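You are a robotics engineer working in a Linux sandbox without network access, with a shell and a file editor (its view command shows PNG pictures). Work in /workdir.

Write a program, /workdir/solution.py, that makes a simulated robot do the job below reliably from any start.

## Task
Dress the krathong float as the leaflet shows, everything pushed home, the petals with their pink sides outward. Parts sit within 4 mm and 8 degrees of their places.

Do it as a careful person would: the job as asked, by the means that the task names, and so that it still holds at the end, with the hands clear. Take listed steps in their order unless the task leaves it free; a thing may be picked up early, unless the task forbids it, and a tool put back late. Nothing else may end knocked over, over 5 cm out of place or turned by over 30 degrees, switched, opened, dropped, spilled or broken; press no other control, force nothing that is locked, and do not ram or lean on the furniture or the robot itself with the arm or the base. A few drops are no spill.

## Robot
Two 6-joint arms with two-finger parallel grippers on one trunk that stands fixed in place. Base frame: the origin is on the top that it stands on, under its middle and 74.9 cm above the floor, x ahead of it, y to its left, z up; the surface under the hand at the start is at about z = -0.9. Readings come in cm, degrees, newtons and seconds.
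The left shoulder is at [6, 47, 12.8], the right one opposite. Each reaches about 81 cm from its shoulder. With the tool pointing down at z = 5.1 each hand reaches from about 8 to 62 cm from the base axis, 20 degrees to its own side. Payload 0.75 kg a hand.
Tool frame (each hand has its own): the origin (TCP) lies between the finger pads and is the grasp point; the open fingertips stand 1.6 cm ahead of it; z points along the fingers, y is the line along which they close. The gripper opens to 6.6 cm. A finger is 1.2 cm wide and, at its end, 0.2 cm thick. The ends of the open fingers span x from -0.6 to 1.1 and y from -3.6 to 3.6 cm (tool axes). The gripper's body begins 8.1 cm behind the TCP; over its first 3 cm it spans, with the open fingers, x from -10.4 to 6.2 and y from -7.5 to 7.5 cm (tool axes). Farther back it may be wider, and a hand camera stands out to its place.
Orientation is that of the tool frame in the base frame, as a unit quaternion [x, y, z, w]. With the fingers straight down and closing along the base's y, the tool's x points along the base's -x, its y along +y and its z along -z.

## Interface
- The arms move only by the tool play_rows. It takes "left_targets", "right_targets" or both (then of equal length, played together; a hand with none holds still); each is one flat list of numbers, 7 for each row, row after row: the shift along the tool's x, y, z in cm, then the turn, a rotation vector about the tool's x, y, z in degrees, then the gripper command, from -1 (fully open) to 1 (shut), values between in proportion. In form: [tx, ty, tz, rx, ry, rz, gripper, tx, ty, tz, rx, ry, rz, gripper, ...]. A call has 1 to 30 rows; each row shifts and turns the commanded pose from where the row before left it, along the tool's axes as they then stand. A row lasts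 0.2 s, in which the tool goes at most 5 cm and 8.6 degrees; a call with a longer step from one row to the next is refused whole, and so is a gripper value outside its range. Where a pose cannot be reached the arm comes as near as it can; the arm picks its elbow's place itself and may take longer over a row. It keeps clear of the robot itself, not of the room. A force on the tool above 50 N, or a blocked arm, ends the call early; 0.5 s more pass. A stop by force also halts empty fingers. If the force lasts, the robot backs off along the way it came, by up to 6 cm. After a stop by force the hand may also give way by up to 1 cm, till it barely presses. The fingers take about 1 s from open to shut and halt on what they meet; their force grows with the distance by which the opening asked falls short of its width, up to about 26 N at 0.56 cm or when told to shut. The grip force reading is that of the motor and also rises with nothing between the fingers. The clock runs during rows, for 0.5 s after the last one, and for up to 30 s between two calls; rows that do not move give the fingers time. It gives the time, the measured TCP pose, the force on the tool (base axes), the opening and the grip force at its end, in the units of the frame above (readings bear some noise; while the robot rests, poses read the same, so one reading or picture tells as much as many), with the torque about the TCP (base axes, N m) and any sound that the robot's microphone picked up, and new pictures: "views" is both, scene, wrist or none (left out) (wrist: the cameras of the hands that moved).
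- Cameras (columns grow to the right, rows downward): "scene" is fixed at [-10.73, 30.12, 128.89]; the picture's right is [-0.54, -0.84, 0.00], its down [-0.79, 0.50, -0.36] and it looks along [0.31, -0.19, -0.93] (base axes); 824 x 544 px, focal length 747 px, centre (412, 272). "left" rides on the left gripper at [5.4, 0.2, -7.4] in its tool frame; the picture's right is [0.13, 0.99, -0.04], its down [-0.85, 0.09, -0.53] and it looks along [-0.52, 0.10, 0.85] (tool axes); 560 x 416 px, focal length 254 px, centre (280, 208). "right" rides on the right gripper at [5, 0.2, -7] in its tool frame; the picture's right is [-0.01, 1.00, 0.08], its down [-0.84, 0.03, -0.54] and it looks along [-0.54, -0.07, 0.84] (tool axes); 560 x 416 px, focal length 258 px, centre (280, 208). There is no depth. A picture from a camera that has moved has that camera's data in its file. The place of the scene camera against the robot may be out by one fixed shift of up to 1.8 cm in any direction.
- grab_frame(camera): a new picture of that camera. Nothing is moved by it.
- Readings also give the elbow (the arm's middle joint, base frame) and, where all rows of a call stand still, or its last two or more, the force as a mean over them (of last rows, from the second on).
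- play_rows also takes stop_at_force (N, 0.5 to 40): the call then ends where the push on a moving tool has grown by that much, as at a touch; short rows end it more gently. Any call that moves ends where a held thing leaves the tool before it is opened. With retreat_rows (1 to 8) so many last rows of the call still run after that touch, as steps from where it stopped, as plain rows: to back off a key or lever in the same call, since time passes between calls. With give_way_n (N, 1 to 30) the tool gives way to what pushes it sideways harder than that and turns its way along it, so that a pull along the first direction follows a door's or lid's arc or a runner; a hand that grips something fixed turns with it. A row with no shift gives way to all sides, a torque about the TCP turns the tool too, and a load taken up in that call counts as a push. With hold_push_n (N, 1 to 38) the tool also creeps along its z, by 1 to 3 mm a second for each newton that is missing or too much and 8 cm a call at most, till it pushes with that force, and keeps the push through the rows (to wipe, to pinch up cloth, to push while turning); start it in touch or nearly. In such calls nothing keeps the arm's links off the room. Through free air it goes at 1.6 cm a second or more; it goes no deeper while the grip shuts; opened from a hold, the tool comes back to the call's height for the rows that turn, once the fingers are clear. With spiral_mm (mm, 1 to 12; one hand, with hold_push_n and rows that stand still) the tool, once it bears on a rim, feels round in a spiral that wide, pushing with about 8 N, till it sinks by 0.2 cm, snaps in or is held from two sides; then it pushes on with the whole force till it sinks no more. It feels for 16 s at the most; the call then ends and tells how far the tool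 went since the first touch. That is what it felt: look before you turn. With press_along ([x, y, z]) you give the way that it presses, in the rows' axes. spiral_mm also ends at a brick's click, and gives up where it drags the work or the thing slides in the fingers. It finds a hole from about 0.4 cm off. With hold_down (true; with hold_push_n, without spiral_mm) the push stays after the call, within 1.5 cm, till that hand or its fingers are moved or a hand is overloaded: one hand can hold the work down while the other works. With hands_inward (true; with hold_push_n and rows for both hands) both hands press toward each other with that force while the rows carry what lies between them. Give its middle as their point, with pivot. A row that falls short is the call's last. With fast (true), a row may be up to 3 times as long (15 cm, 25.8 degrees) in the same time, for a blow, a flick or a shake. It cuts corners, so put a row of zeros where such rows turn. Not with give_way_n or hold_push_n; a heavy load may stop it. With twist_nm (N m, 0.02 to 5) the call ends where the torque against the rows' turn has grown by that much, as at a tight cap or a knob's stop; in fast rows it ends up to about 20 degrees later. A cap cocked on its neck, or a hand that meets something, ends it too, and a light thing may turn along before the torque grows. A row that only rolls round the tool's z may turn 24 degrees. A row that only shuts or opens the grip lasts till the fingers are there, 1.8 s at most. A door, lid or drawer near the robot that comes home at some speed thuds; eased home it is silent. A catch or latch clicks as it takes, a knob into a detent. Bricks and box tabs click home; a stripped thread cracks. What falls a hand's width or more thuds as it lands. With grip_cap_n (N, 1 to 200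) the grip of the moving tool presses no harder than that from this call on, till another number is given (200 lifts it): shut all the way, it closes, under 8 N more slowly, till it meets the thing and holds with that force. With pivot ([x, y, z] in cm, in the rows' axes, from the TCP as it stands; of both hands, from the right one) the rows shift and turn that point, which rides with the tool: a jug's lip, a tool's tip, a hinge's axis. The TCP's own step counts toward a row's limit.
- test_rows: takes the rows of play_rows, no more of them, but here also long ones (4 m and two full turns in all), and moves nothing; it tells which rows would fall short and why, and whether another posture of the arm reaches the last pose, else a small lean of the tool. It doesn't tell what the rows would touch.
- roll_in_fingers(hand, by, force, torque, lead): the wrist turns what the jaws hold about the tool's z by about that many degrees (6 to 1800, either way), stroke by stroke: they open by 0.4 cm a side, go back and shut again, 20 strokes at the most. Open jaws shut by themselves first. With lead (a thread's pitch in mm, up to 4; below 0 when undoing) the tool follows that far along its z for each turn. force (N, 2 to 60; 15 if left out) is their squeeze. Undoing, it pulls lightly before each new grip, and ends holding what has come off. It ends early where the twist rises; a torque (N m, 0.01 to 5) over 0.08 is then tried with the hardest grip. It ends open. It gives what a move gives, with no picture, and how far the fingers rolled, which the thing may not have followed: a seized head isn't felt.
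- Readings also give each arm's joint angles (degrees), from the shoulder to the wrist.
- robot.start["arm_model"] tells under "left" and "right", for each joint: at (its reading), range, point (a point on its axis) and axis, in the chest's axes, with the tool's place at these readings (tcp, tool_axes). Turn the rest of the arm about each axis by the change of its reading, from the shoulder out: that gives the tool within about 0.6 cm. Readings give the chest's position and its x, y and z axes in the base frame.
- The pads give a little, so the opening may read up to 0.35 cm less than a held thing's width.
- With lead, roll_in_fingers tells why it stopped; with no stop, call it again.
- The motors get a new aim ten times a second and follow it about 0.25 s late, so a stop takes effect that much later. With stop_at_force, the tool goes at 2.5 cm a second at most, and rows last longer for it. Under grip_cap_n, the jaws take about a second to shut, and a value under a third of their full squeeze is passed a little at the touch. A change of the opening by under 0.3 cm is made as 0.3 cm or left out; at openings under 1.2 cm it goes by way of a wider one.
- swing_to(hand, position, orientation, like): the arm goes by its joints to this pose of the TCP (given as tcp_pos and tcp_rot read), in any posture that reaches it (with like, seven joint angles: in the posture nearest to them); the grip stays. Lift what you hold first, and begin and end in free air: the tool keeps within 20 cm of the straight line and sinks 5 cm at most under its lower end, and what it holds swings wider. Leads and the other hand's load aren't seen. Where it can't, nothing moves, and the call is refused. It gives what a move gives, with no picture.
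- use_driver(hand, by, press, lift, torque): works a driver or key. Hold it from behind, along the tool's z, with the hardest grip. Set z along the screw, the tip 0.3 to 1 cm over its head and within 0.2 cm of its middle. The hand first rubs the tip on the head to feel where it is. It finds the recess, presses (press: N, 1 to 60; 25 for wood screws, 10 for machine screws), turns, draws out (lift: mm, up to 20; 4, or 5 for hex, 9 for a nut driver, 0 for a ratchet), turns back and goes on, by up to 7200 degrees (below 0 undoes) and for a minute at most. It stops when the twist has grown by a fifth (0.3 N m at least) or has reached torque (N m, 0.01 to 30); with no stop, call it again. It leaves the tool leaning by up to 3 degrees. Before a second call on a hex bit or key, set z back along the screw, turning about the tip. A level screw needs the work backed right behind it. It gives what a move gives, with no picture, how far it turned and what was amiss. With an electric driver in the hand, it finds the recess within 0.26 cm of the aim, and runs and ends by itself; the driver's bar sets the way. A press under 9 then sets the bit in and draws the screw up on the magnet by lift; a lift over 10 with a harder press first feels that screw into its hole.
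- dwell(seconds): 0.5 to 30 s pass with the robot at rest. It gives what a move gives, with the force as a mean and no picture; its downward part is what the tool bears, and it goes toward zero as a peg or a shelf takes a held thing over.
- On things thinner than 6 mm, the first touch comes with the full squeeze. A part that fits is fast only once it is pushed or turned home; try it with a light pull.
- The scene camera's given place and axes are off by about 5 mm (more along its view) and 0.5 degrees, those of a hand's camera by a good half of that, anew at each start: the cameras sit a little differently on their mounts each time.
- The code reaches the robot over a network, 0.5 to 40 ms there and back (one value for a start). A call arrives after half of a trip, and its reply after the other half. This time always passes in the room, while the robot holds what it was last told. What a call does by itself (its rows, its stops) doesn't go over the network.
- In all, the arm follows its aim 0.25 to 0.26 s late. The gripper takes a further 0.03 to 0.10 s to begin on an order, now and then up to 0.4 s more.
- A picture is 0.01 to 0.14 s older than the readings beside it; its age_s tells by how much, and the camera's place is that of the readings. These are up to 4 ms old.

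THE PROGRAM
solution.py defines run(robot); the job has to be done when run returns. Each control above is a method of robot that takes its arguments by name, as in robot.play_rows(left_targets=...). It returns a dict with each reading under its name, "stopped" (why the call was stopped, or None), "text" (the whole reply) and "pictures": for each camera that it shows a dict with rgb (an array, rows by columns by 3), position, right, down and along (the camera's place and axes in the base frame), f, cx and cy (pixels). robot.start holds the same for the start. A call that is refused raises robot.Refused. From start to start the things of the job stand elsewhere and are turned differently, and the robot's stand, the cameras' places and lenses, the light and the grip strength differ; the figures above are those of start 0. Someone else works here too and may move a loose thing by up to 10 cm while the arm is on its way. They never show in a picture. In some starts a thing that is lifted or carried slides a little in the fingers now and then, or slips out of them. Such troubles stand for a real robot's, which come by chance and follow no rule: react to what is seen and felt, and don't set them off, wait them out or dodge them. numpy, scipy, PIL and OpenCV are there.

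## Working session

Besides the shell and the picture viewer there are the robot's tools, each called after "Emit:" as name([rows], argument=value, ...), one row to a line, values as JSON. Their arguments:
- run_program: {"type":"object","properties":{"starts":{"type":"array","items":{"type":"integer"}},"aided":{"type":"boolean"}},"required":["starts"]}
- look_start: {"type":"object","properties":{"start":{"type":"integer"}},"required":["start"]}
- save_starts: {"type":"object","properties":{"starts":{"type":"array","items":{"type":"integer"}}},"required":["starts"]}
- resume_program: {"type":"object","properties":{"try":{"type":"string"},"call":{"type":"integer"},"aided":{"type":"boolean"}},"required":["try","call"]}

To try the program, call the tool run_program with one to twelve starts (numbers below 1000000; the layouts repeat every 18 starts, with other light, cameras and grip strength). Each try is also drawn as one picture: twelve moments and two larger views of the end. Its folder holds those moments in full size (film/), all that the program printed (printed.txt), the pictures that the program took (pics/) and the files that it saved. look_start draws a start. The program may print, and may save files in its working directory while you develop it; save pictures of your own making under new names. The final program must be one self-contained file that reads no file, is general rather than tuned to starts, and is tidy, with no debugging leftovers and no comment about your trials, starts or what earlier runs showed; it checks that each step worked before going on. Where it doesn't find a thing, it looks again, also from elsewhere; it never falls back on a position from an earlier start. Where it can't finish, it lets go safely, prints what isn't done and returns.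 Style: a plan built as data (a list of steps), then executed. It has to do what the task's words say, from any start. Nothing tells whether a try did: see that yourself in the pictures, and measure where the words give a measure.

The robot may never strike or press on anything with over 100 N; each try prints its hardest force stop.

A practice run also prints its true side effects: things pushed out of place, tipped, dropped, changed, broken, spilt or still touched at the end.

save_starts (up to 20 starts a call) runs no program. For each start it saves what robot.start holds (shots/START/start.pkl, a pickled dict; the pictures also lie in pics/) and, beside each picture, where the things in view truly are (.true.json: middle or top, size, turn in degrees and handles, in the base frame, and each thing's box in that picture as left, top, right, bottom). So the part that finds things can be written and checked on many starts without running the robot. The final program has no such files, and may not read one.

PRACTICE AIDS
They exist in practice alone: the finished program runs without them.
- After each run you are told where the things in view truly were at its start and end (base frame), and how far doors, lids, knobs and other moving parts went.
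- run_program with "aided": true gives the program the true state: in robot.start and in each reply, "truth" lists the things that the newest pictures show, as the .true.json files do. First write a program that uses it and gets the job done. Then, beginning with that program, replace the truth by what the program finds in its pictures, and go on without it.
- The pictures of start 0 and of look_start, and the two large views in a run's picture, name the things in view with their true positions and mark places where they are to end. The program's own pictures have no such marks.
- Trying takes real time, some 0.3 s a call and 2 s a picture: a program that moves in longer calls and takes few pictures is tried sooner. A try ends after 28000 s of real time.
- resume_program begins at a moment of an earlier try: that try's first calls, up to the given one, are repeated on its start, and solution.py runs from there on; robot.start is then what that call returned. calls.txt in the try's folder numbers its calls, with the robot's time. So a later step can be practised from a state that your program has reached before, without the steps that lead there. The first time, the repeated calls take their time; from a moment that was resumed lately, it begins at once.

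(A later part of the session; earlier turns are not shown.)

```bash
cd /workdir && cat src/10_base.py src/15_shapes.py
```

```text
"""Dress a krathong float: marigolds, petals, candle and incense, in the leaflet's order.

Lengths are in cm and angles in radians unless a name says otherwise.
"""
import copy
import heapq
import itertools
from dataclasses import dataclass
from functools import lru_cache

import cv2
import numpy as np
from scipy.optimize import least_squares
from scipy.spatial import ConvexHull
from scipy.spatial.distance import cdist
from scipy.spatial.transform import Rotation

HANDS = ("left", "right")
OTHER = {"left": "right", "right": "left"}
JOINTS = [0, 1, 3, 4, 5, 6]
DEG = np.pi / 180
UP = np.array([0.0, 0.0, 1.0])
WRIST = np.array([0.0, 0.0, -20.0])  # in the tool frame
PAD = np.array([0.25, 0.0, 0.7])  # the middle of the pads, in the tool frame


class Trouble(Exception):
    """A step did not work out."""


# ---------------------------------------------------------------- poses

def rot(v):
    """Rotation matrix of a rotation vector."""
    return cv2.Rodrigues(np.asarray(v, float))[0]


def rotvec(R):
    return cv2.Rodrigues(R)[0].ravel()


def pose(p=(0, 0, 0), R=None):
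    T = np.eye(4)
    T[:3, 3] = p
    if R is not None:
        T[:3, :3] = R
    return T


def flat_pose(x, y, z, yaw):
    return pose((x, y, z), rot(UP * yaw))


def inv(T):
    return pose(-T[:3, :3].T @ T[:3, 3], T[:3, :3].T)


def apply(T, points):
    return np.asarray(points, float) @ T[:3, :3].T + T[:3, 3]


def raised(T, height):
    return pose(UP * height) @ T


def backed(T, way):
    return T @ pose(-UP * way)


def bearing(v):
    return np.arctan2(v[1], v[0])


def yaw_of(T):
    return bearing(T[:, 0])


def wrap(angle):
    return (angle + np.pi) % (2 * np.pi) - np.pi


def unit(v):
    return v / np.linalg.norm(v, axis=-1, keepdims=True)


def between(A, B, t):
    turn = rot(t * rotvec(A[:3, :3].T @ B[:3, :3]))
    return pose(A[:3, 3] + t * (B[:3, 3] - A[:3, 3]), A[:3, :3] @ turn)


def gap(A, B):
    """Distance and angle between two poses."""
    return np.linalg.norm(A[:3, 3] - B[:3, 3]), np.linalg.norm(rotvec(A[:3, :3].T @ B[:3, :3]))


def tool_axes(heading, lean=0.0, roll=0.0):
    """Fingers down, swung by lean toward the heading, then rolled about themselves."""
    return rot(UP * heading) @ rot([0, -lean, 0]) @ np.diag([-1.0, 1.0, -1.0]) @ rot(UP * roll)


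def ring(radius, count):
    a = np.arange(count) * 2 * np.pi / count
    return radius * np.c_[np.cos(a), np.sin(a), 0 * a]


# ---------------------------------------------------------------- kinematics

def overhang(q):
    """How far the upper arm leans outward or back from its base, where no camera has looked."""
    return -30 * np.sin(q[1]) * max(np.sin(q[0]), 0.65)


class Chain:
    """One arm's joints, from the model that the robot gives."""

    def __init__(self, model, chest):
        self.at = np.array(model["at"])[JOINTS] * DEG
        self.limits = np.array(model["range"])[JOINTS] * DEG
        self.points = np.array(model["point"])[JOINTS] + chest
        self.axes = unit(np.array(model["axis"])[JOINTS])
        axes = Rotation.from_matrix(np.array(model["tool_axes"]).T).as_matrix()
        self.tool = pose(np.array(model["tcp"]) + chest, axes)
        self.shoulder = self.points[1]

    def bent(self, errors):
        """This chain with each joint's zero turned and its seat shifted and tilted, a row of seven for each."""
        chain, W = copy.deepcopy(self), np.eye(4)
        for i, (point, axis, error) in enumerate(zip(self.points, self.axes, errors)):
            W = W @ pose(point + error[1:4], rot(error[4:]) @ rot(axis * error[0])) @ pose(-point)
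            chain.points[i], chain.axes[i] = apply(W, point), W[:3, :3] @ axis
        chain.tool = W @ self.tool
        return chain

    def frames(self, q):
        """Tool pose, and a point and the axis of each joint."""
        R, t = np.eye(3), np.zeros(3)
        points, axes = np.empty((6, 3)), np.empty((6, 3))
        for i in range(6):
            points[i], axes[i] = R @ self.points[i] + t, R @ self.axes[i]
            R = R @ rot(self.axes[i] * (q[i] - self.at[i]))
            t = points[i] - R @ self.points[i]
        return pose(t, R) @ self.tool, points, axes

    def forward(self, q):
        return self.frames(q)[0]

    def jacobian(self, q, point=(0, 0, 0)):
        T, points, axes = self.frames(q)
        return T, np.vstack([np.cross(axes, apply(T, point) - points).T, axes.T])

    def heading(self, p):
        return bearing(p - self.shoulder)

    def seed(self, T):
        """Joint angles near the usual elbow-up posture for a tool pose."""
        q = np.array([0, 15, 85, 0, 65, 0]) * DEG
        turn = wrap(self.heading(apply(T, WRIST)) - self.heading(self.points[4]))
        q[0] = self.at[0] + turn * self.axes[0][2]
        S, _, axes = self.frames(q)
        D = S[:3, :3].T @ T[:3, :3]
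        q[5] = np.arctan2(D[1, 0] - D[0, 1], D[0, 0] + D[1, 1]) * np.sign(axes[5] @ S[:3, 2])
        return q

    def stretch(self, T):
        """How far the wrist is from the shoulder at a tool pose."""
        return np.linalg.norm(apply(T, WRIST) - self.shoulder)

    def allows(self, q, margin):
        """Whether the joints keep a margin from their limits, the wrist is bent and the elbow is tucked in."""
        room = np.minimum(q - self.limits[:, 0], self.limits[:, 1] - q) * [1, 1, 1, 1, 1, 2]
        return room.min() > margin and q[4] > 7 * DEG + margin and overhang(q) < 20 - 20 * margin

    def inverse(self, T, near=None, margin=10 * DEG):
        """Joint angles for a tool pose, or None where it is out of reach."""
        if self.stretch(T) > 60 - 6 * margin:
            return None
        q = self.seed(T) if near is None else np.array(near)
        for _ in range(25):
            S, J = self.jacobian(q)
            miss = np.r_[T[:3, 3] - S[:3, 3], 20 * rotvec(T[:3, :3] @ S[:3, :3].T)]
            if np.abs(miss).max() < 2e-3:
                q[5] = wrap(q[5]) if near is None else q[5]
                return q if self.allows(q, margin) else None
            J[3:] *= 20
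            step = np.linalg.solve(J.T @ J + 0.05 * np.eye(6), J.T @ miss)
            q += step * min(1.0, 0.5 / np.abs(step).max())
        return None

    def line(self, q, goal):
        """Joint angles along the straight way from a posture to a tool pose, or None where it can't be gone."""
        T = self.forward(q)
        length, angle = gap(T, goal)
        count = int(max(length / 2.0, angle / (6 * DEG))) + 1
        path = [q]
        for i in range(count):
            path.append(self.inverse(between(T, goal, (i + 1) / count), path[-1], 2.5 * DEG))
            if path[-1] is None or np.abs(path[-1] - path[-2]).max() > 30 * DEG:
                return None
        return path[1:]

# ---------------------------------------------------------------- shapes

# Each colour as the logs of red and of blue over green, overdrawn so that paler views still lean to it.
TINTS = {"green": (-1.3, -1.3), "orange": (1.5, -1.0), "yellow": (0.15, -2.0), "pink": (1.0, 0.6),
         "purple": (0.9, 1.3), "red": (1.5, 0.1), "tan": (0.45, -1.4)}


class Solid:
    """A convex piece of one colour."""

    def __init__(self, corners, tint=None):
        self.corners, self.tint = np.asarray(corners, float), tint
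        hull = ConvexHull(self.corners)
        self.faces = hull.equations
        self.planes = np.unique(self.faces.round(5), axis=0)
        self.sides = np.c_[np.repeat(np.arange(len(self.faces)), 3), hull.neighbors.ravel()]
        self.edges = self.corners[hull.simplices[:, [1, 2, 2, 0, 0, 1]].reshape(-1, 2)]
        self.middle = self.corners.mean(0)
        self.radius = np.linalg.norm(self.corners - self.middle, axis=1).max()

    def scaled(self, scale):
        return Solid(self.corners * scale, self.tint)

    def hit(self, eye, points):
        """Where the ray from the eye through each point enters the piece: 1 at the point, inf for nowhere."""
        rate = (points - eye) @ self.planes[:, :3].T + 1e-9
        t = -(self.planes[:, :3] @ eye + self.planes[:, 3]) / rate
        enter, leave = np.where(rate < 0, t, -np.inf).max(1), np.where(rate > 0, t, np.inf).min(1)
        return np.where((enter < leave) & (leave > 0), enter, np.inf)

    def outline(self, eye, spacing):
        """Points of the outline, so many radians apart, their outward normals and the piece's width there."""
        front = self.faces[:, :3] @ eye + self.faces[:, 3] > 0
        a, b = self.edges[front[self.sides[:, 0]] & ~front[self.sides[:, 1]]].transpose(1, 0, 2)
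        ends = np.r_[0, np.cumsum(np.linalg.norm(unit(a - eye) - unit(b - eye), axis=1))]
        at = np.interp(np.arange(spacing / 2, ends[-1], spacing), ends, np.arange(len(ends)))
        a, b = a[at.astype(int)], b[at.astype(int)]
        points = a + (at % 1)[:, None] * (b - a)
        normals = unit(np.cross(b - a, points - eye))
        normals *= np.sign(np.sum(normals * (points - self.middle), axis=1))[:, None]
        steps = np.array([0.1, 0.2, 0.3, 0.45, 0.7, 1.0])
        inside = points[:, None] - normals[:, None] * steps[:, None]
        covered = np.isfinite(self.hit(eye, inside.reshape(-1, 3))).reshape(-1, len(steps))
        return points, normals, (covered * steps).max(1, initial=0) + 0.05

    def skin(self, spacing):
        """Points along the edges."""
        a, b = self.edges.transpose(1, 0, 2)
        t = np.linspace(0, 1, int(4 * self.radius / spacing) + 2)[:, None, None]
        points = np.vstack([self.corners, (a + t * (b - a)).reshape(-1, 3)])
        return points[np.unique((points / spacing).round(), axis=0, return_index=True)[1]]


def turned(tint, *rings, count=12):
    """A round piece from (height, radius) pairs."""
    return Solid(np.vstack([ring(radius, count) + UP * height for height, radius in rings]), tint)


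def mirrored(tint, *corners):
    """A piece from the corners on its +y side."""
    return Solid([(x, side * y, z) for x, y, z in corners for side in (1, -1)], tint)


def box(xs, ys, zs):
    return Solid(list(itertools.product(xs, ys, zs)))


def distances(placed, points):
    """How far each point is at the least from the nearest of the (solid, pose) pairs; below 0 inside."""
    planes = np.vstack([solid.planes @ inv(T) for solid, T in placed]).astype(np.float32)
    firsts = np.cumsum([len(solid.planes) for solid, _ in placed[:-1]], dtype=int)
    heights = planes[:, :3] @ points.T.astype(np.float32) + planes[:, 3:]
    return np.min([block.max(0) for block in np.split(heights, firsts)], axis=0)


# The hand in its tool frame: a finger with its pad on y = 0, then rail, motor, two cameras and wrist.
FINGER = np.array([(x, y, z) for z, xs, ys in [(1.65, (-0.35, 0.85), (0, 0.35)), (-4.5, (-2.3, 2.5), (0.45, 2.6)),
                                                 (-7.0, (-2.5, 2.7), (0.45, 2.6))] for x in xs for y in ys])
FINGERS = {side: Solid(FINGER * [1, side, 1]) for side in (1, -1)}
HAND = [box((-3.6, 3.3), (-7.6, 7.6), (-10, -7)), box((-2.6, 2.6), (-2.6, 2.6), (-16, -10)),
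        box((4.2, 6.3), (-0.8, 1.4), (-9.2, -7)), box((-11.6, -3.5), (-2.4, 2.4), (-13.4, -9.5)),
        turned(None, (-15, 3.5), (-19, 5), (-24, 4), count=8)]
HAND_SKIN = np.vstack([solid.skin(3.0) for solid in HAND] + [solid.corners for solid in HAND])
# The trunk, the arms' bases, and the unseen room outside them.
SURROUND = [Solid(np.vstack([ring(5.5, 10) + (3, 0, -2), ring(5.5, 10) + (3, 0, 5), ring(4, 10) + (-10, 0, 45)])),
            *[Solid(np.vstack([ring(8, 10) + (6, 47 * side, z) for z in (-2, 16)])) for side in (1, -1)],
            *[box((-90, 90), (66 * side, 99 * side), (-9, 90)) for side in (1, -1)]]


def finger_solids(tool, width):
    return [(finger, tool @ pose((0, side * width / 2, 0))) for side, finger in FINGERS.items()]


def hand_corners(tool, width):
    return np.vstack([apply(tool, HAND_SKIN)] + [apply(T, solid.corners) for solid, T in finger_solids(tool, width)])


def room_to_points(tool, width, points):
    """The room between the hand and each point; all but the fingers count with a margin."""
    rooms = np.full(len(points), 5.0)
    near = np.linalg.norm(points - apply(tool, (-2, 0, -7)), axis=1) < 16
    rooms[near] = np.minimum(distances(finger_solids(tool, width), points[near]),
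                             distances([(solid, tool) for solid in HAND], points[near]) - 0.5)
    return rooms


def room_to_walls(tool, width, walls):
    rooms = distances(walls, hand_corners(tool, width))
    return min(rooms[:len(HAND_SKIN)].min() - 0.7, rooms.min())


# ---------------------------------------------------------------- the kit

# The kit's shapes at full size; its true size is measured on the float.
FLOAT_RADIUS, FLOAT_HEIGHT, RACK_HEIGHT, DEPTH = 10.0, 4.0, 2.6, 2.03
HOLES = np.vstack([np.zeros((1, 3)), ring(8.6, 8), ring(5.2, 5), ring(2.3, 3)])
HOLE_KINDS = ["candle"] + ["petal"] * 8 + ["marigold"] * 5 + ["incense"] * 3
HOLE_AREAS = np.array([1.14] + [0.43] * 8 + [0.13] * 5 + [0.06] * 3)
ORDER = ("marigold", "petal", "candle", "incense")

# A part's frame starts at its tip, with z along it and x toward a petal's pink side.
PETAL_FOLD = [(-0.4, 2.17, 6.26), (-0.19, 2.17, 6.26), (0.45, 0, 6.26)]
SHAPES = {
    "marigold": [turned("orange", *[(3.8 + 1.5 * np.sin(a), 1.78 * np.cos(a)) for a in np.linspace(-1.3, 1.3, 6)]),
                 turned("green", (2.0, 0.33), (2.75, 0.6), count=8),
                 turned("tan", (0, 0.03), (0.42, 0.18), (2.1, 0.18), count=8)],
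    "petal": [mirrored("green", (-0.4, 1.9, 2), (-0.19, 1.9, 2), (0.45, 0.6, 2), (-0.4, 2.75, 4.15),
                       (-0.19, 2.75, 4.15), (0.46, 1.2, 3.8), *PETAL_FOLD),
              mirrored("green", *PETAL_FOLD, (1.03, 0.1, 9.7), (1.27, 0.1, 9.7)),
              mirrored("pink", *[(x, y, z) for x in (0.47, 0.5) for y, z in [(0.47, 2), (0.85, 3.57), (0, 5.2)]]),
              mirrored("tan", *[(x, 0.54, z) for x in (-0.17, 0.17) for z in (0, 2.05)])],
    "candle": [turned("yellow", (0, 0.45), (0.25, 0.61), (10.0, 0.61), (10.7, 0.18))],
    "incense": [turned("purple", (5.23, 0.21), (17.05, 0.21), count=8),
                turned("red", (0, 0.03), (0.35, 0.125), (5.23, 0.125), count=8)],
}
# Thickness between the pads, and the heights at which the colour is looked for.
TRAITS = {"marigold": (3.2, (3.8,)), "petal": (0.9, (5.8, 6.6, 7.4)),
          "candle": (1.2, (3, 4.5, 6, 7.5, 9)), "incense": (0.45, (6, 7.5, 9, 10.5, 12, 14, 16))}
# In N: the grip, a push that means a touch, and the hardest push inside a hole.
FORCES = {"marigold": (10, 3.5, 5), "petal": (22, 4, 15), "candle": (20, 4, 10), "incense": (20, 2.5, 2.5)}
# Where the pads go (x and z), the tilt of the faces there, and the fingers' leans with their drawbacks.
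GRIPS = {"marigold": [(0, 3.85, 0, {25: 0, 35: 0.1, 45: 0.5})],
         "petal": [(0.05, 4.6, 0, {35: 0, 45: 0.3}),
                   (0.33, 7.2, 20, {-8: 1.0, 0: 0.7, 8: 0.5, 16: 0.4, 25: 0.4, 35: 0.4, 45: 0.6})],
         "candle": [(0, 8.2, 0, {20: 0.1, 30: 0, 40: 0.3})],
         "incense": [(0, 11.5, 0, {15: 0.2, 20: 0.1, 25: 0, 32: 0.2}), (0, 14, 0, {12: 0.7, 20: 0.6, 30: 0.6})]}


class Kind:
    """One kind of part at the kit's true size."""

    def __init__(self, name, scale):
        self.name, self.round = name, name != "petal"
        self.holes = [i for i, kind in enumerate(HOLE_KINDS) if kind == name]
        self.solids = [solid.scaled(scale) for solid in SHAPES[name]]
        self.skin = np.vstack([solid.skin(0.8) for solid in self.solids])
        self.length = max(solid.corners[:, 2].max() for solid in self.solids) + 0.4
        self.skin = np.vstack([self.skin, [*self.skin[self.skin[:, 2].argmax(), :2], self.length]])
        self.force, self.touch, self.push = FORCES[name]
        thickness, heights = TRAITS[name]
        self.thickness, self.core = thickness * scale, np.array(heights) * scale
        self.opening = self.thickness + 1.2
        if name == "marigold":
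            self.skin[:, :2] *= 0.92  # its fringe gives way
        self.grips = [(pose((x * scale, 0, z * scale), rot([0, tilt * DEG, 0]) @ tool_axes(side * 90 * DEG, lean * DEG))
                       @ pose(-PAD), drawback)
                      for x, z, tilt, leans in GRIPS[name] for lean, drawback in leans.items()
                      for side in ((0,) if self.round else (1, -1))]
```

```bash
cd /workdir && cat src/20_arm.py src/25_outline.py
```

```text
# ---------------------------------------------------------------- cameras

def camera_pose(picture):
    axes = np.c_[picture["right"], picture["down"], picture["along"]]
    return pose(picture["position"], Rotation.from_matrix(axes).as_matrix())


class Shot:
    """A hand camera's picture with the readings that go with it."""

    def __init__(self, arm, picture):
        self.arm, self.q, self.rgb, self.maps = arm, arm.q, np.asarray(picture["rgb"]), {}
        self.centre = np.array([picture["cx"], picture["cy"]]) - 0.5
        self.rest = inv(arm.model.forward(self.q)) @ camera_pose(picture) @ inv(arm.mount)
        self.fingers = finger_solids(arm.tool, arm.width) + finger_solids(arm.partner.tool, arm.partner.width)
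        self.place()

    def place(self):
        """Put the camera where the arm's calibration says that it truly was."""
        self.tool = self.arm.chain.forward(self.q) @ self.rest
        self.camera, self.f = self.tool @ self.arm.lens, self.arm.f

    @property
    def eye(self):
        return self.camera[:3, 3]

    def project(self, points):
        local = apply(inv(self.camera), points)
        return local[..., :2] / np.maximum(local[..., 2:], 0.5) * self.f + self.centre

    def rays(self, pixels):
        flat = (np.asarray(pixels, float) - self.centre) / self.f
        return np.concatenate([flat, np.ones_like(flat[..., :1])], -1) @ self.camera[:3, :3].T

    def on_level(self, pixels, z):
        rays = self.rays(pixels)
        return self.eye + rays * ((z - self.eye[2]) / np.minimum(rays[..., 2:], -1e-3))

    def shows(self, pixels, margin=0):
        return np.all(np.abs(pixels - self.centre) < self.centre - margin, axis=-1)

    def sample(self, tint, pixels):
        """How near the colour at these pixels (rows by columns by 2) is to a tint; without one, the colour itself."""
        if tint not in self.maps:
            image = cv2.GaussianBlur(self.rgb.astype(np.float32), (0, 0), 0.6) + 10
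            if tint:
                r, g, b = cv2.split(np.log(image))
                image = -np.hypot(1.6 * (r - g - TINTS[tint][0]), b - g - TINTS[tint][1])
            self.maps[tint] = image
        return cv2.remap(self.maps[tint], pixels.astype(np.float32), None, cv2.INTER_LINEAR,
                         borderMode=cv2.BORDER_REPLICATE)

    def sees(self, points, blinds=()):
        """Which points lie in the picture and behind neither a finger nor one of the (solid, pose) pairs."""
        seen = self.shows(self.project(points), 4) & ((points - self.eye) @ self.camera[:3, 2] > 2)
        ways = unit(points - self.eye)
        for solid, T in [*self.fingers, *blinds]:
            near = seen & (np.linalg.norm(np.cross(ways, apply(T, solid.middle) - self.eye), axis=1) < solid.radius)
            if near.any():
                seen[near] = solid.hit(apply(inv(T), self.eye), apply(inv(T), points[near])) > 1
        return seen


# ---------------------------------------------------------------- arms

class Arm:
    """Moves one arm in true poses, making up for its joints' errors and friction."""

    OPEN = 6.6
    DRAG = 4.0  # the upward force in N that the joints' friction feigns while the tool comes down

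    def __init__(self, robot, hand):
        start = robot.start
        self.robot, self.hand, self.partner = robot, hand, None
        self.model = Chain(start["arm_model"][hand], np.array(start["chest position"]))
        self.side = np.sign(self.model.shoulder[1])
        self.sag = np.array([0, 1, 0.4, 0, 0, 0]) * DEG  # joint minus aim, without friction
        self.grip = -1.0
        self.kind = self.hold = None  # what it holds, and that part's pose in the tool frame
        self.note(start)
        self.aim = self.q
        self.focal = start["pictures"][hand]["f"]
        self.field = start["pictures"][hand]["cy"] / self.focal  # the slope of the picture's upper edge
        self.mount = inv(self.model.forward(self.q)) @ camera_pose(start["pictures"][hand])
        self.assume(np.zeros(49))

    def assume(self, errors):
        """Take these as the errors of the joints, of the camera's seat and of its focal length."""
        self.errors = errors
        self.chain = self.model.bent(errors[:42].reshape(6, 7))
        self.lens = self.mount @ pose(errors[42:45], rot(errors[45:48]))
        self.f = self.focal * (1 + errors[48])

    def note(self, reply):
        """Take in a reply's readings; the tool's pose adds digits to the joint angles."""
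        h = self.hand
        self.width, self.push = reply[h + "_grip_width"], reply[h + "_contact_force"][2] - self.DRAG
        self.force = np.array(reply[h + "_contact_force"])  #D
        q = np.array(reply[h + "_joint angles"])[JOINTS] * DEG
        T, J = self.model.jacobian(q)
        turn = rotvec(Rotation.from_quat(reply[h + "_tcp_rot"]).as_matrix() @ T[:3, :3].T)
        self.q = q + damped_step(J, np.r_[reply[h + "_tcp_pos"] - T[:3, 3], turn], 12, 15)

    @property
    def tool(self):
        return self.chain.forward(self.q)

    def view(self, target, heading, lean, roll, distance):
        """The tool pose that has a target so far from the camera, and ahead of the fingertips in its picture."""
        R = tool_axes(heading, lean, roll)
        eye = target - R @ self.lens[:3, :3] @ unit(np.array([0, -0.25, 1])) * distance
        return pose(eye - R @ self.lens[:3, 3], R)

    def look(self):
        return Shot(self, self.play([], still=2, views="wrist")["pictures"][self.hand])

    def resume(self):
        """Give the motors a known aim where the arm stands, since rows only count from the last one."""
        self.aim = self.q - self.sag
        T = self.model.forward(self.aim)
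        try:
            self.note(self.robot.swing_to(
                hand=self.hand, position=T[:3, 3].tolist(), like=(np.insert(self.aim, 2, 0) / DEG).tolist(),
                orientation=Rotation.from_matrix(T[:3, :3]).as_quat().tolist()))
        except self.robot.Refused:
            self.aim = self.q

    def play(self, aims, still=0, views="none", **options):
        """Lead the motors' aim through these joint angles, one row each."""
        before = self.q
        aims = [self.aim, *aims]
        way = np.sign(aims[-1] - aims[max(len(aims) - 3, 0)])
        aims = aims[1:] + aims[-1:] * still
        for first in range(0, len(aims), 30):
            rows = []
            for q in aims[first:first + 30]:
                step = inv(self.model.forward(self.aim)) @ self.model.forward(q)
                rows += [*step[:3, 3], *(rotvec(step[:3, :3]) / DEG), self.grip]
                self.aim = q
            targets = {self.hand + "_targets": [float(v) for v in rows]}
            reply = self.robot.play_rows(views=views, **targets, **options)
            self.note(reply)
            if reply["stopped"] or "out of reach" in reply["text"]:
                self.resume()
                raise Trouble("the %s hand was stopped" % self.hand)
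        if self.push < 2.5:
            lag, band = self.q - self.aim, self.band(self.q)
            sliding = (self.q - before) * way > 0.1 * DEG
            self.sag = np.where(sliding, lag + way * band, np.clip(self.sag, lag - band, lag + band))
        return reply

    def load(self, q):
        """How far the arm is stretched out, 1 being usual."""
        wrist = self.chain.frames(q)[1][4]
        return (np.hypot(*(wrist - self.chain.shoulder)[:2]) + 10) / 52

    def band(self, q):
        """How far friction lets each joint trail its aim, either way."""
        return np.array([0.1, self.load(q), 0.2, 0.1, 0.08, 0.1]) * DEG

    def follow(self, path, pace=2.5):
        """Go through joint angles, aiming past them by what weight and friction hold back."""
        aims, last = [self.aim], self.q
        side = np.clip((self.aim - self.q + self.sag) / self.band(self.q), -1, 1)
        for q in path:
            side = np.clip(side + (q - last) / (0.2 * DEG), -1, 1)
            self.sag[1] *= self.load(q) / self.load(last)
            goal, begin = q - self.sag + side * self.band(q), aims[-1]
            length, angle = gap(self.model.forward(begin), self.model.forward(goal))
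            count = int(max(length / pace, angle / (6.5 * DEG), np.abs(goal - begin).max() / (7 * DEG))) + 1
            aims += [begin + (goal - begin) * (i + 1) / count for i in range(count)]
            last = q
        if path:
            self.play(aims[1:])

    def go(self, goal, pace=1.2):
        """Move the tool along a straight line."""
        path = self.chain.line(self.q, goal)
        if path is None:
            raise Trouble("the %s hand can't go there" % self.hand)
        self.follow(path, pace)

    def fingers(self, width, force=200):
        """Set the opening; at 0 the fingers shut with the given force."""
        grip = float(np.clip(1 - 2 * width / self.OPEN, -1, 1))
        if grip != self.grip:
            self.grip = grip
            self.play([], still=3, grip_cap_n=force)

    def feels(self, kind):
        """Whether the shut fingers stand as far apart as a part of this kind is thick."""
        return 0.4 * kind.thickness < self.width < 1.3 * kind.thickness + 0.2

    def offset(self, goal, point):
        """Where a tool point is against where it would be with the tool at the goal."""
        return apply(self.tool, point) - apply(goal, point)

    def creep(self, goal, point, rise, gain=0.8):
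        """One small step up or down that steers a tool point toward the goal's plumb line."""
        T, J = self.chain.jacobian(self.q, point)
        turn = rotvec(goal[:3, :3] @ T[:3, :3].T)
        turn *= gain * max(0.0, 1 - 0.7 * DEG / (np.linalg.norm(turn) + 1e-9))
        self.play([self.aim + damped_step(J, np.r_[-gain * self.offset(goal, point)[:2], rise, turn], 6, 1)])
        trace("creep", rise, self.offset(goal, point), self.force, self.width)  #D

    def lower(self, goal, point, height=0.0):
        """Come down in even steps till a tool point is so high above its goal, or something is in the way."""
        for _ in range(12):
            left = self.offset(goal, point)[2] - height
            if left < 0.15 or self.push > 4:
                return
            self.creep(goal, point, -left / np.ceil(left / 0.65))

    def line_up(self, goal, point):
        """Bring a tool point to just above its goal, coming down afresh where it lands beside the plumb line."""
        for within in (0.07, 0.08, 0.1, np.inf):
            self.lower(goal, point, 0.35)
            if np.hypot(*self.offset(goal, point)[:2]) < within:
                return
            self.go(raised(goal, 3.5))
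            self.go(raised(goal, 2.0))

    def press(self, goal, point, depth, force):
        """Lower a tool point so deep under its goal, or till it meets that force; tells how deep it is then."""
        for _ in range(12):
            if -self.offset(goal, point)[2] > depth or self.push > force:
                break
            self.creep(goal, point, -0.35)
        return -self.offset(goal, point)[2]

    def ease(self, point):
        """Take the push off, so that the arm won't spring when the fingers open."""
        for _ in range(6):
            if self.push > 0:
                self.creep(self.tool, point, 0.1 + self.push / 15)

    def draw(self, point, height):
        """Pull a tool point straight up."""
        start = self.tool
        for _ in range(16):
            if self.offset(start, point)[2] > height:
                return
            self.creep(start, point, 0.65)


def damped_step(J, miss, lever, damping):
    """The joint step that best makes up a miss of place and turn, turns counting with the lever."""
    weight = np.array([1, 1, 1, lever, lever, lever])
    A = J * weight[:, None]
    return np.linalg.solve(A.T @ A + damping ** 2 * np.eye(6), A.T @ (miss * weight))

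# ---------------------------------------------------------------- outlines

class Outline:
    """The outline of a thing at a pose, as far as one picture would show it."""

    def __init__(self, shot, solids, T, floor=-np.inf, blinds=(), spacing=2.5):
        eye = apply(inv(T), shot.eye)
        pieces = []
        for solid in solids:
            points, normals, widths = solid.outline(eye, spacing / shot.f)
            free = apply(T, points)[:, 2] > floor
            for other in solids:
                if other is not solid and other.tint == solid.tint:
                    free &= np.isinf(other.hit(eye, points + 0.04 * normals))
                elif other is not solid:
                    free &= other.hit(eye, points - 0.02 * normals) > 0.999
            pieces.append((points[free], normals[free], widths[free], np.full(free.sum(), solid.tint)))
        columns = [np.concatenate(column) for column in zip(*pieces)]
        seen = shot.sees(apply(T, columns[0]), blinds)
        self.shot, self.count = shot, int(seen.sum())
        self.points, normals, widths, self.tints = [column[seen] for column in columns]
        outward = (shot.project(apply(T, self.points + 0.01 * normals)) - shot.project(apply(T, self.points))) * 100
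        zoom = np.linalg.norm(outward, axis=1)
        self.normals, self.halves = unit(outward), zoom * widths / 2
        self.weights = spacing * 12 / zoom * np.where(self.points[:, 2] < 2.1, 3, 1) * (1 + np.abs(normals[:, 2]))

    def match(self, poses, reach=2.0):
        """For each pose and each point, from -1 to 1, how clearly the picture has the thing's edge there."""
        local = inv(self.shot.camera) @ poses
        points = (self.points @ local[:, :3, :3].transpose(0, 2, 1) + local[:, None, :3, 3]).astype(np.float32)
        pixels = points[..., :2] / np.maximum(points[..., 2:], 0.5) * self.shot.f + self.shot.centre
        inward, outward = np.minimum(reach, self.halves)[:, None] * self.normals, reach * self.normals
        contrast = np.empty(pixels.shape[:2], np.float32)
        for tint in set(self.tints):
            own = self.tints == tint
            at = pixels[:, own]
            contrast[:, own] = self.shot.sample(tint, at - inward[own]) - self.shot.sample(tint, at + outward[own])
        contrast /= np.abs(contrast) + 0.12
        span = reach - 1.2
        pixels += np.maximum(span + 0.4 - self.halves, 0)[:, None] * self.normals
        a, b = (self.shot.sample(None, pixels + side * self.normals) for side in (-span, span))
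        edge = np.abs(np.sqrt(a) - np.sqrt(b)) @ np.ones(3, np.float32)
        return 0.15 * contrast + (0.5 + 0.35 * contrast) * edge / (edge + np.where(self.tints == "tan", 1.2, 3))


def fit_pose(views, solids, T, spread, about=None, floor=-np.inf, blinds=(), runs=1):
    """The pose near T whose outline best fits the views, each a shot with the frame that T counts from.

    spread tells how far the pose may be off along and round the axes of the pose about.
    Also gives each view's outline match, point by point.
    """
    about = T if about is None else about
    rng = np.random.default_rng(0)

    def moved(x):
        steps = np.tile(np.eye(4), (len(x), 1, 1))
        steps[:, :3, 3] = x[:, :3] * spread[:3]
        steps[:, :3, :3] = Rotation.from_rotvec(x[:, 3:] * spread[3:]).as_matrix()
        return about @ steps @ (inv(about) @ T)

    def outlines(x, spacing):
        at = moved(x[None])[0]
        return [(Outline(shot, solids, frame @ at, floor, blinds, spacing), frame) for shot, frame in views]

    def climb(best):
        cloud = np.eye(6)
        for reach, spacing, counts in [(4.0, 6, (900, 300, 300)), (2.8, 4, (300, 200)), (2.0, 2.5, (200,) * 7)]:
            shown = [(outline, frame) for outline, frame in outlines(best, spacing) if outline.count]
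            for count in counts:
                x = np.vstack([best, best + rng.standard_normal((count, 6)) @ np.linalg.cholesky(cloud).T])
                poses = moved(x)
                cost = 0.5 * np.sum(x ** 2, axis=1)
                for outline, frame in shown:
                    cost -= outline.match(frame @ poses, reach) @ outline.weights
                elite = x[np.argsort(cost)[:24]]
                before, best = best, elite[:8].mean(0)
                cloud = np.cov(elite.T) * 1.2 + 0.3 * np.outer(best - before, best - before) + 1e-6 * np.eye(6)
            cloud *= 2
        return cost.min(), best

    best = min((climb(np.zeros(6)) for _ in range(runs)), key=lambda run: run[0])[1]
    found = moved(best[None])
    return found[0], [outline.match(frame @ found)[0] if outline.count else np.zeros(0)
                      for outline, frame in outlines(best, 2.5)]
```

```bash
cd /workdir && cat src/30_float.py src/40_room.py
```

```text
# ---------------------------------------------------------------- the float's holes

# How far each joint's zero, seat and tilt, then the camera's seat, tilt and focal length may be off.
ERROR_SPREAD = np.concatenate([[zero * DEG] + [0.08] * 3 + [0.15 * DEG] * 3 for zero in (2.5, 0.6, 0.4, 4, 3, 4)]
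                              + [[0.25] * 3 + [0.3 * DEG] * 3 + [0.004]])


def disc(size):
    return cv2.getStructuringElement(cv2.MORPH_ELLIPSE, (size, size))


def dark_spots(rgb):
    """Column, row and area of each dark spot on a pale green ground, be it lit or shaded."""
    rgb, spots = rgb.astype(np.float32), []
    r, g, b = cv2.split(cv2.GaussianBlur(rgb, (0, 0), 1))
    pale = (g > 35) & (0.55 * g < r) & (r < 1.15 * g) & (b < 1.08 * g)
    for size, level in [(37, 0.55), (37, 0.3), (11, 0.6)]:
        dark = rgb[:, :, 1] < level * cv2.morphologyEx(g, cv2.MORPH_CLOSE, np.ones((size, size)))
        _, labels, stats, middles = cv2.connectedComponentsWithStats(dark.astype(np.uint8))
        for i, (x, y, w, h, area) in enumerate(stats):
            window = np.s_[y - 5:y + h + 5, x - 5:x + w + 5]
            if not 2 <= area <= 1200 or pale[window].shape != (h + 10, w + 10) or pale[window].mean() < 0.4:
                continue
            ink = spot_ink(rgb[window], pale[window], (labels[window] == i).astype(np.uint8))
            if ink.sum() > 1 and all(np.hypot(*(middles[i] - spot[:2])) > 2 + spot[2] ** 0.5 for spot in spots):
                rows, columns = np.mgrid[window]
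                spots.append([(ink * columns).sum() / ink.sum(), (ink * rows).sum() / ink.sum(), ink.sum()])
    return np.array(spots).reshape(-1, 3)


def spot_ink(patch, pale, core):
    """How dark each pixel of a spot is against the ground next to it; nothing where that isn't of one colour."""
    inner = cv2.dilate(core, disc(5)) > 0
    around = (cv2.dilate(core, disc(9)) > 0) & ~inner
    (r, g, _), ink = patch[around].T, np.zeros(core.shape)
    if pale[around].mean() > 0.7 and g.std() < (0.35 if np.log((r + 10) / (g + 10)).std() < 0.07 else 0.13) * g.mean():
        weights = cdist(np.argwhere(inner), np.argwhere(around)) ** -4
        ink[inner] = np.clip((0.85 - patch[inner][:, 1] * weights.sum(1) / (weights @ g)) / 0.7, 0, 1)
    return ink


def spots_on_level(shot, z):
    """The dark spots' pixels, their places on a level as complex numbers, and the holes they may be."""
    spots = dark_spots(shot.rgb)
    places = shot.on_level(spots[:, :2], z)
    depth = (places - shot.eye) @ shot.camera[:3, 2]
    areas = spots[:, 2] * np.abs(depth) ** 3 / (shot.f ** 2 * abs(shot.eye[2] - z))
    return spots[:, :2], places[:, 0] + 1j * places[:, 1], np.abs(np.log(areas[:, None] / HOLE_AREAS) + 0.15) < 0.7


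def match_holes(shot, z, scale, slack):
    """Find the float's pattern of holes anywhere in a picture: their pixels and numbers."""
    pixels, places, may_be = spots_on_level(shot, z)
    pattern = (HOLES[:, 0] + 1j * HOLES[:, 1]) * scale
    spot, hole = np.nonzero(may_be)
    a, b = np.triu_indices(len(spot), 1)
    seen, known = places[spot[a]] - places[spot[b]], pattern[hole[a]] - pattern[hole[b]]
    fits = (np.abs(known) > 2) & (np.abs(np.abs(seen) - np.abs(known)) < slack * (0.6 + 0.15 * np.abs(known)))
    if not fits.any():
        return pixels[:0], hole[:0]
    turn = seen[fits] / known[fits]
    shift = places[spot[a[fits]]] - turn * pattern[hole[a[fits]]]
    misses = np.abs(turn[:, None] * pattern[hole] + shift[:, None] - places[spot])
    miss = misses[np.clip(1 - (misses / slack) ** 2, 0, 1).sum(1).argmax()]
    order = [i for i in np.argsort(miss) if miss[i] < slack]
    keep = [order[i] for i in np.unique(hole[order], return_index=True)[1]]
    return pixels[spot[keep]], hole[keep]


def fit_flat(model, seen):
    """The level pose that carries model points onto seen ones."""
    m, s = model[:, 0] + 1j * model[:, 1], seen[:, 0] + 1j * seen[:, 1]
    yaw = np.angle(np.sum((s - s.mean()) * np.conj(m - m.mean())))
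    shift = s.mean() - np.exp(1j * yaw) * m.mean()
    return flat_pose(shift.real, shift.imag, seen[0, 2], yaw)


def calibrate(arms, sightings, top, scale):
    """Fit the arms' errors and the float's pose and size to all sightings of its holes.

    Also gives how many pixels each sighting is left off by.
    """
    def misses(x):
        for arm, errors in zip(arms, x[5:].reshape(2, -1) * ERROR_SPREAD):
            if not np.array_equal(errors, arm.errors):
                arm.assume(errors)
                for shot, _, _ in sightings:
                    if shot.arm is arm:
                        shot.place()
        places = apply(flat_pose(*x[:4]), HOLES * x[4])
        return [(shot.project(places[holes]) - pixels).ravel() for shot, pixels, holes in sightings]

    def costs(x, noise):
        off = np.concatenate(misses(x)) / noise
        return np.r_[x[5:], (x[4] - 0.96) / 0.05, off / (1 + (off / 2) ** 2) ** 0.3]

    x = np.r_[top[:3, 3], yaw_of(top), scale, np.concatenate([arm.errors / ERROR_SPREAD for arm in arms])]
    first = np.median(np.abs(np.concatenate(misses(x))))
    for noise in ([10, 0.25] if first > 3 else [0.25]):
        x = least_squares(costs, x, args=(noise,), max_nfev=8, ftol=1e-3).x
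    return flat_pose(*x[:4]), x[4], np.array([np.median(np.abs(off)) for off in misses(x)])


def register(shot, room):
    """The float's pose as one picture has it, and the empty holes that were found near where they are expected."""
    pattern = HOLES * room.scale
    pixels, places, may_be = spots_on_level(shot, room.top[2, 3])
    may_be[:, list(room.seated())] = False
    away = np.where(may_be, np.abs(places[:, None] - apply(room.top, pattern) @ [1, 1j, 0]), np.inf)
    spots, holes = np.nonzero((away < 1.0) & (away == away.min(0, initial=np.inf)))
    spread = np.array([0.25, 0.25, 0.06, 0.15 * DEG, 0.15 * DEG, 0.7 * DEG])

    def top(x):
        return room.top @ pose(x[:3] * spread[:3], rot(x[3:] * spread[3:]))

    def misses(x):
        return shot.project(apply(top(x), pattern[holes])) - pixels[spots]

    while len(holes):
        x = least_squares(lambda x: np.r_[x, misses(x).ravel() / 0.25], np.zeros(6)).x
        off = np.linalg.norm(misses(x), axis=1)
        if off.max() < 1.2:
            trace("register", holes, x * spread * [10, 10, 10, 57, 57, 57], off.max())  #D
            return top(x), holes
        spots, holes = np.delete(spots, off.argmax()), np.delete(holes, off.argmax())
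    return room.top, holes

# ---------------------------------------------------------------- what is where

def side_of(point):
    return "left" if point[1] > 0 else "right"


@dataclass(eq=False)
class Part:
    kind: Kind
    pose: np.ndarray
    hole: int = None  # the float's hole in which it sits

    @property
    def skin(self):
        return apply(self.pose, self.kind.skin)

    @property
    def side(self):
        return side_of(self.pose[:3, 3])


class Room:
    """The float, the parts and whatever else the hands have to keep clear of."""

    def __init__(self, top, scale):
        self.top, self.scale, self.depth = top, scale, DEPTH * scale
        self.table = top[2, 3] - FLOAT_HEIGHT * scale
        self.rack_top = self.table + RACK_HEIGHT * scale
        self.kinds = {name: Kind(name, scale) for name in ORDER}
        self.float = turned("green", (-FLOAT_HEIGHT, FLOAT_RADIUS), (0, FLOAT_RADIUS), count=32).scaled(scale)
        self.fixtures = {"table": box((-200, 200), (-200, 200), (-50, self.table))}
        self.parts = []
        x, y = top[:2, 3]  # beside and beyond the float, the room counts as filled till it has been seen
        self.fixtures.update(left=box((0, 90), (y + 14, 90), (-5, 15)), right=box((0, 90), (-90, y - 14), (-5, 15)),
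                             ahead=Solid([(x + way, y + side, z) for way, z in [(10, -1), (24, 28), (40, 28), (40, -1)]
                                          for side in (-15, 15)]))

    def correct(self, top, scale):
        """Take a better measure of the float, and shift what was measured along with it."""
        shift = pose(top[:3, 3] - self.top[:3, 3])
        for part in self.parts:
            part.pose = shift @ part.pose
        self.fixtures = {name: Solid(apply(shift, solid.corners)) for name, solid in self.fixtures.items()}
        self.top, self.scale = top, scale
        self.table, self.rack_top = self.table + shift[2, 3], self.rack_top + shift[2, 3]

    def mouth(self, hole):
        """A part's pose with its tip on a hole and its x outward."""
        return self.top @ flat_pose(*HOLES[hole] * self.scale, bearing(HOLES[hole]))

    def seat(self, hole):
        return raised(self.mouth(hole), -self.depth)

    def seated(self):
        return {part.hole: part for part in self.parts if part.hole is not None}

    def lacks(self, kind):
        """How many parts of a kind the float still needs."""
        return len(set(kind.holes) - set(self.seated()))

    def move_float(self, top):
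        for part in self.seated().values():
            part.pose = top @ inv(self.top) @ part.pose
        self.top = top

    def move_rack(self, part, T):
        """Take a new pose of a part in a rack, and shift its neighbours along with it."""
        shift = pose((T - part.pose)[:3, 3] * [1, 1, 0])
        for other in [other for other in self.parts if other.hole is None and other.side == part.side]:
            other.pose = shift @ other.pose
        part.pose = T

    def floor(self, part):
        """The height of what a part stands in."""
        return self.rack_top if part.hole is None else self.top[2, 3]

    def blinds(self, but=None):
        return [(solid, part.pose) for part in self.parts if part is not but for solid in part.kind.solids[:2]]

    def dressed(self):
        """The float with the main pieces of what sits on it, in its own frame."""
        return [self.float] + [Solid(apply(inv(self.top) @ part.pose, solid.corners), solid.tint)
                               for part in self.seated().values() for solid in part.kind.solids
                               if solid.tint == part.kind.solids[0].tint]

    def screens(self):
        """What may hide the bench."""
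        return [(self.fixtures["ahead"], np.eye(4))] + [(solid, self.top) for solid in self.dressed()]

    def walls(self):
        return [(solid, np.eye(4)) for solid in [*SURROUND, *self.fixtures.values()]] + [(self.float, self.top)]


class Space:
    """Tells how much room one arm has in a posture, and finds it ways."""

    def __init__(self, room, arm, loaded=True):
        self.arm, self.chain, self.walls, self.loaded = arm, arm.chain, room.walls(), loaded and arm.kind
        self.points = np.vstack([[0, 0, -100]] + [part.skin for part in room.parts])
        self.partner = self.body(arm.partner, arm.partner.q)

    @staticmethod
    def body(arm, q):
        """The tool's pose, points on the hand and points along the forearm."""
        T, joints, _ = arm.chain.frames(q)
        return T, hand_corners(T, arm.width), np.linspace(joints[2], joints[4], 6)

    def room_to_things(self, q):
        arm = self.arm
        T, _, forearm = self.body(arm, q)
        rooms = [room_to_points(T, arm.width, self.points).min(), room_to_walls(T, arm.width, self.walls),
                 distances(self.walls, forearm).min() - 4, cdist(forearm, self.points).min() - 4]
        if self.loaded:
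            held = apply(T @ arm.hold, arm.kind.skin)
            rooms += [distances(self.walls, held).min(), cdist(held, self.points).min()]
        return min(rooms)

    def room_to_partner(self, q):
        return room_between(self.body(self.arm, q), self.partner)

    def room_at(self, q):
        return min(self.room_to_things(q), self.room_to_partner(q))

    def clear(self, path, need):
        return all(self.room_at(path[i]) > need for i in sorted(range(len(path)), key=lambda i: i % 4))

    def sweep(self, a, b):
        """Postures from one to the other, all joints turning evenly."""
        count = int(np.abs((b - a) * [1, 1, 1, 0.6, 0.6, 0.35]).max() / (2 * DEG)) + 1
        return list(np.linspace(a, b, count + 1)[1:])

    def ways_up(self, q, need):
        """Straight ways from a posture up into free air, shortest first."""
        T, here = self.chain.forward(q), self.room_at(q)
        ways = [[q]] if here > need else []
        inward = unit((self.chain.shoulder - T[:3, 3]) * [1, 1, 0])
        for direction in (UP, unit(UP + 0.7 * inward), -T[:3, 2]):
            path = [q]
            for height in range(3, 22, 3):
                more = self.chain.line(path[-1], pose(direction * height) @ T)
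                if more is None or not self.clear(more, min(0.6 * here, here, need) - 0.05):
                    break
                path = path + more
                if self.room_at(path[-1]) > need:
                    ways.append(path)
            if len(ways) > 3:
                break
        return ways

    def way(self, goal):
        """The legs of a clear way from where the arm stands to a posture, or None."""
        def length(postures):
            return np.linalg.norm(np.diff(postures, axis=0) * [1, 1, 1, 0.5, 0.5, 0.2], axis=1).sum()

        rng = np.random.default_rng(0)
        for need in (2.0, 1.0):
            pairs = sorted(itertools.product(self.ways_up(self.arm.q, need), self.ways_up(goal, need)),
                           key=lambda pair: length(pair[0] + pair[1][::-1]))
            choices = [(out, [], back) for out, back in pairs]
            detours = [(out, [(out[-1] + back[-1]) / 2 + rng.normal([0, -15, 0, 0, 0, 0], 14) * DEG], back)
                       for out, back in itertools.islice(itertools.cycle(pairs), 150)]
            detours = [d for d in detours if self.chain.inverse(self.chain.forward(d[1][0]), d[1][0]) is not None]
            for out, via, back in choices + sorted(detours, key=lambda d: length(d[0] + d[1] + d[2][::-1])):
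                stops = [out[-1], *via, back[-1]]
                across = [self.sweep(a, b) for a, b in zip(stops, stops[1:])]
                if all(self.clear(leg, need) for leg in across):
                    return [out[1:], *across, back[-2::-1]]
        return None


def room_between(body, other):
    (_, hand, forearm), (_, other_hand, other_forearm) = body, other
    return min(cdist(hand, other_hand).min() - 3, cdist(hand, other_forearm).min() - 6,
               cdist(forearm, other_hand).min() - 6, cdist(forearm, other_forearm).min() - 10)


def strain(chain, q):
    """How awkward a posture is."""
    stretch = chain.stretch(chain.forward(q))
    return ((max(stretch - 50, 0) / 8) ** 2 + (max(overhang(q) - 6, 0) / 6) ** 2
            + 0.15 * q[3] ** 2 + 0.03 * q[5] ** 2 + max(0.6 - q[4], q[4] - 1.7, 0))


def tightness(room):
    """The drawback of having so little room; inf where it isn't enough."""
    return 0.25 / min(room, 2.5) if room > 0.1 else np.inf
```

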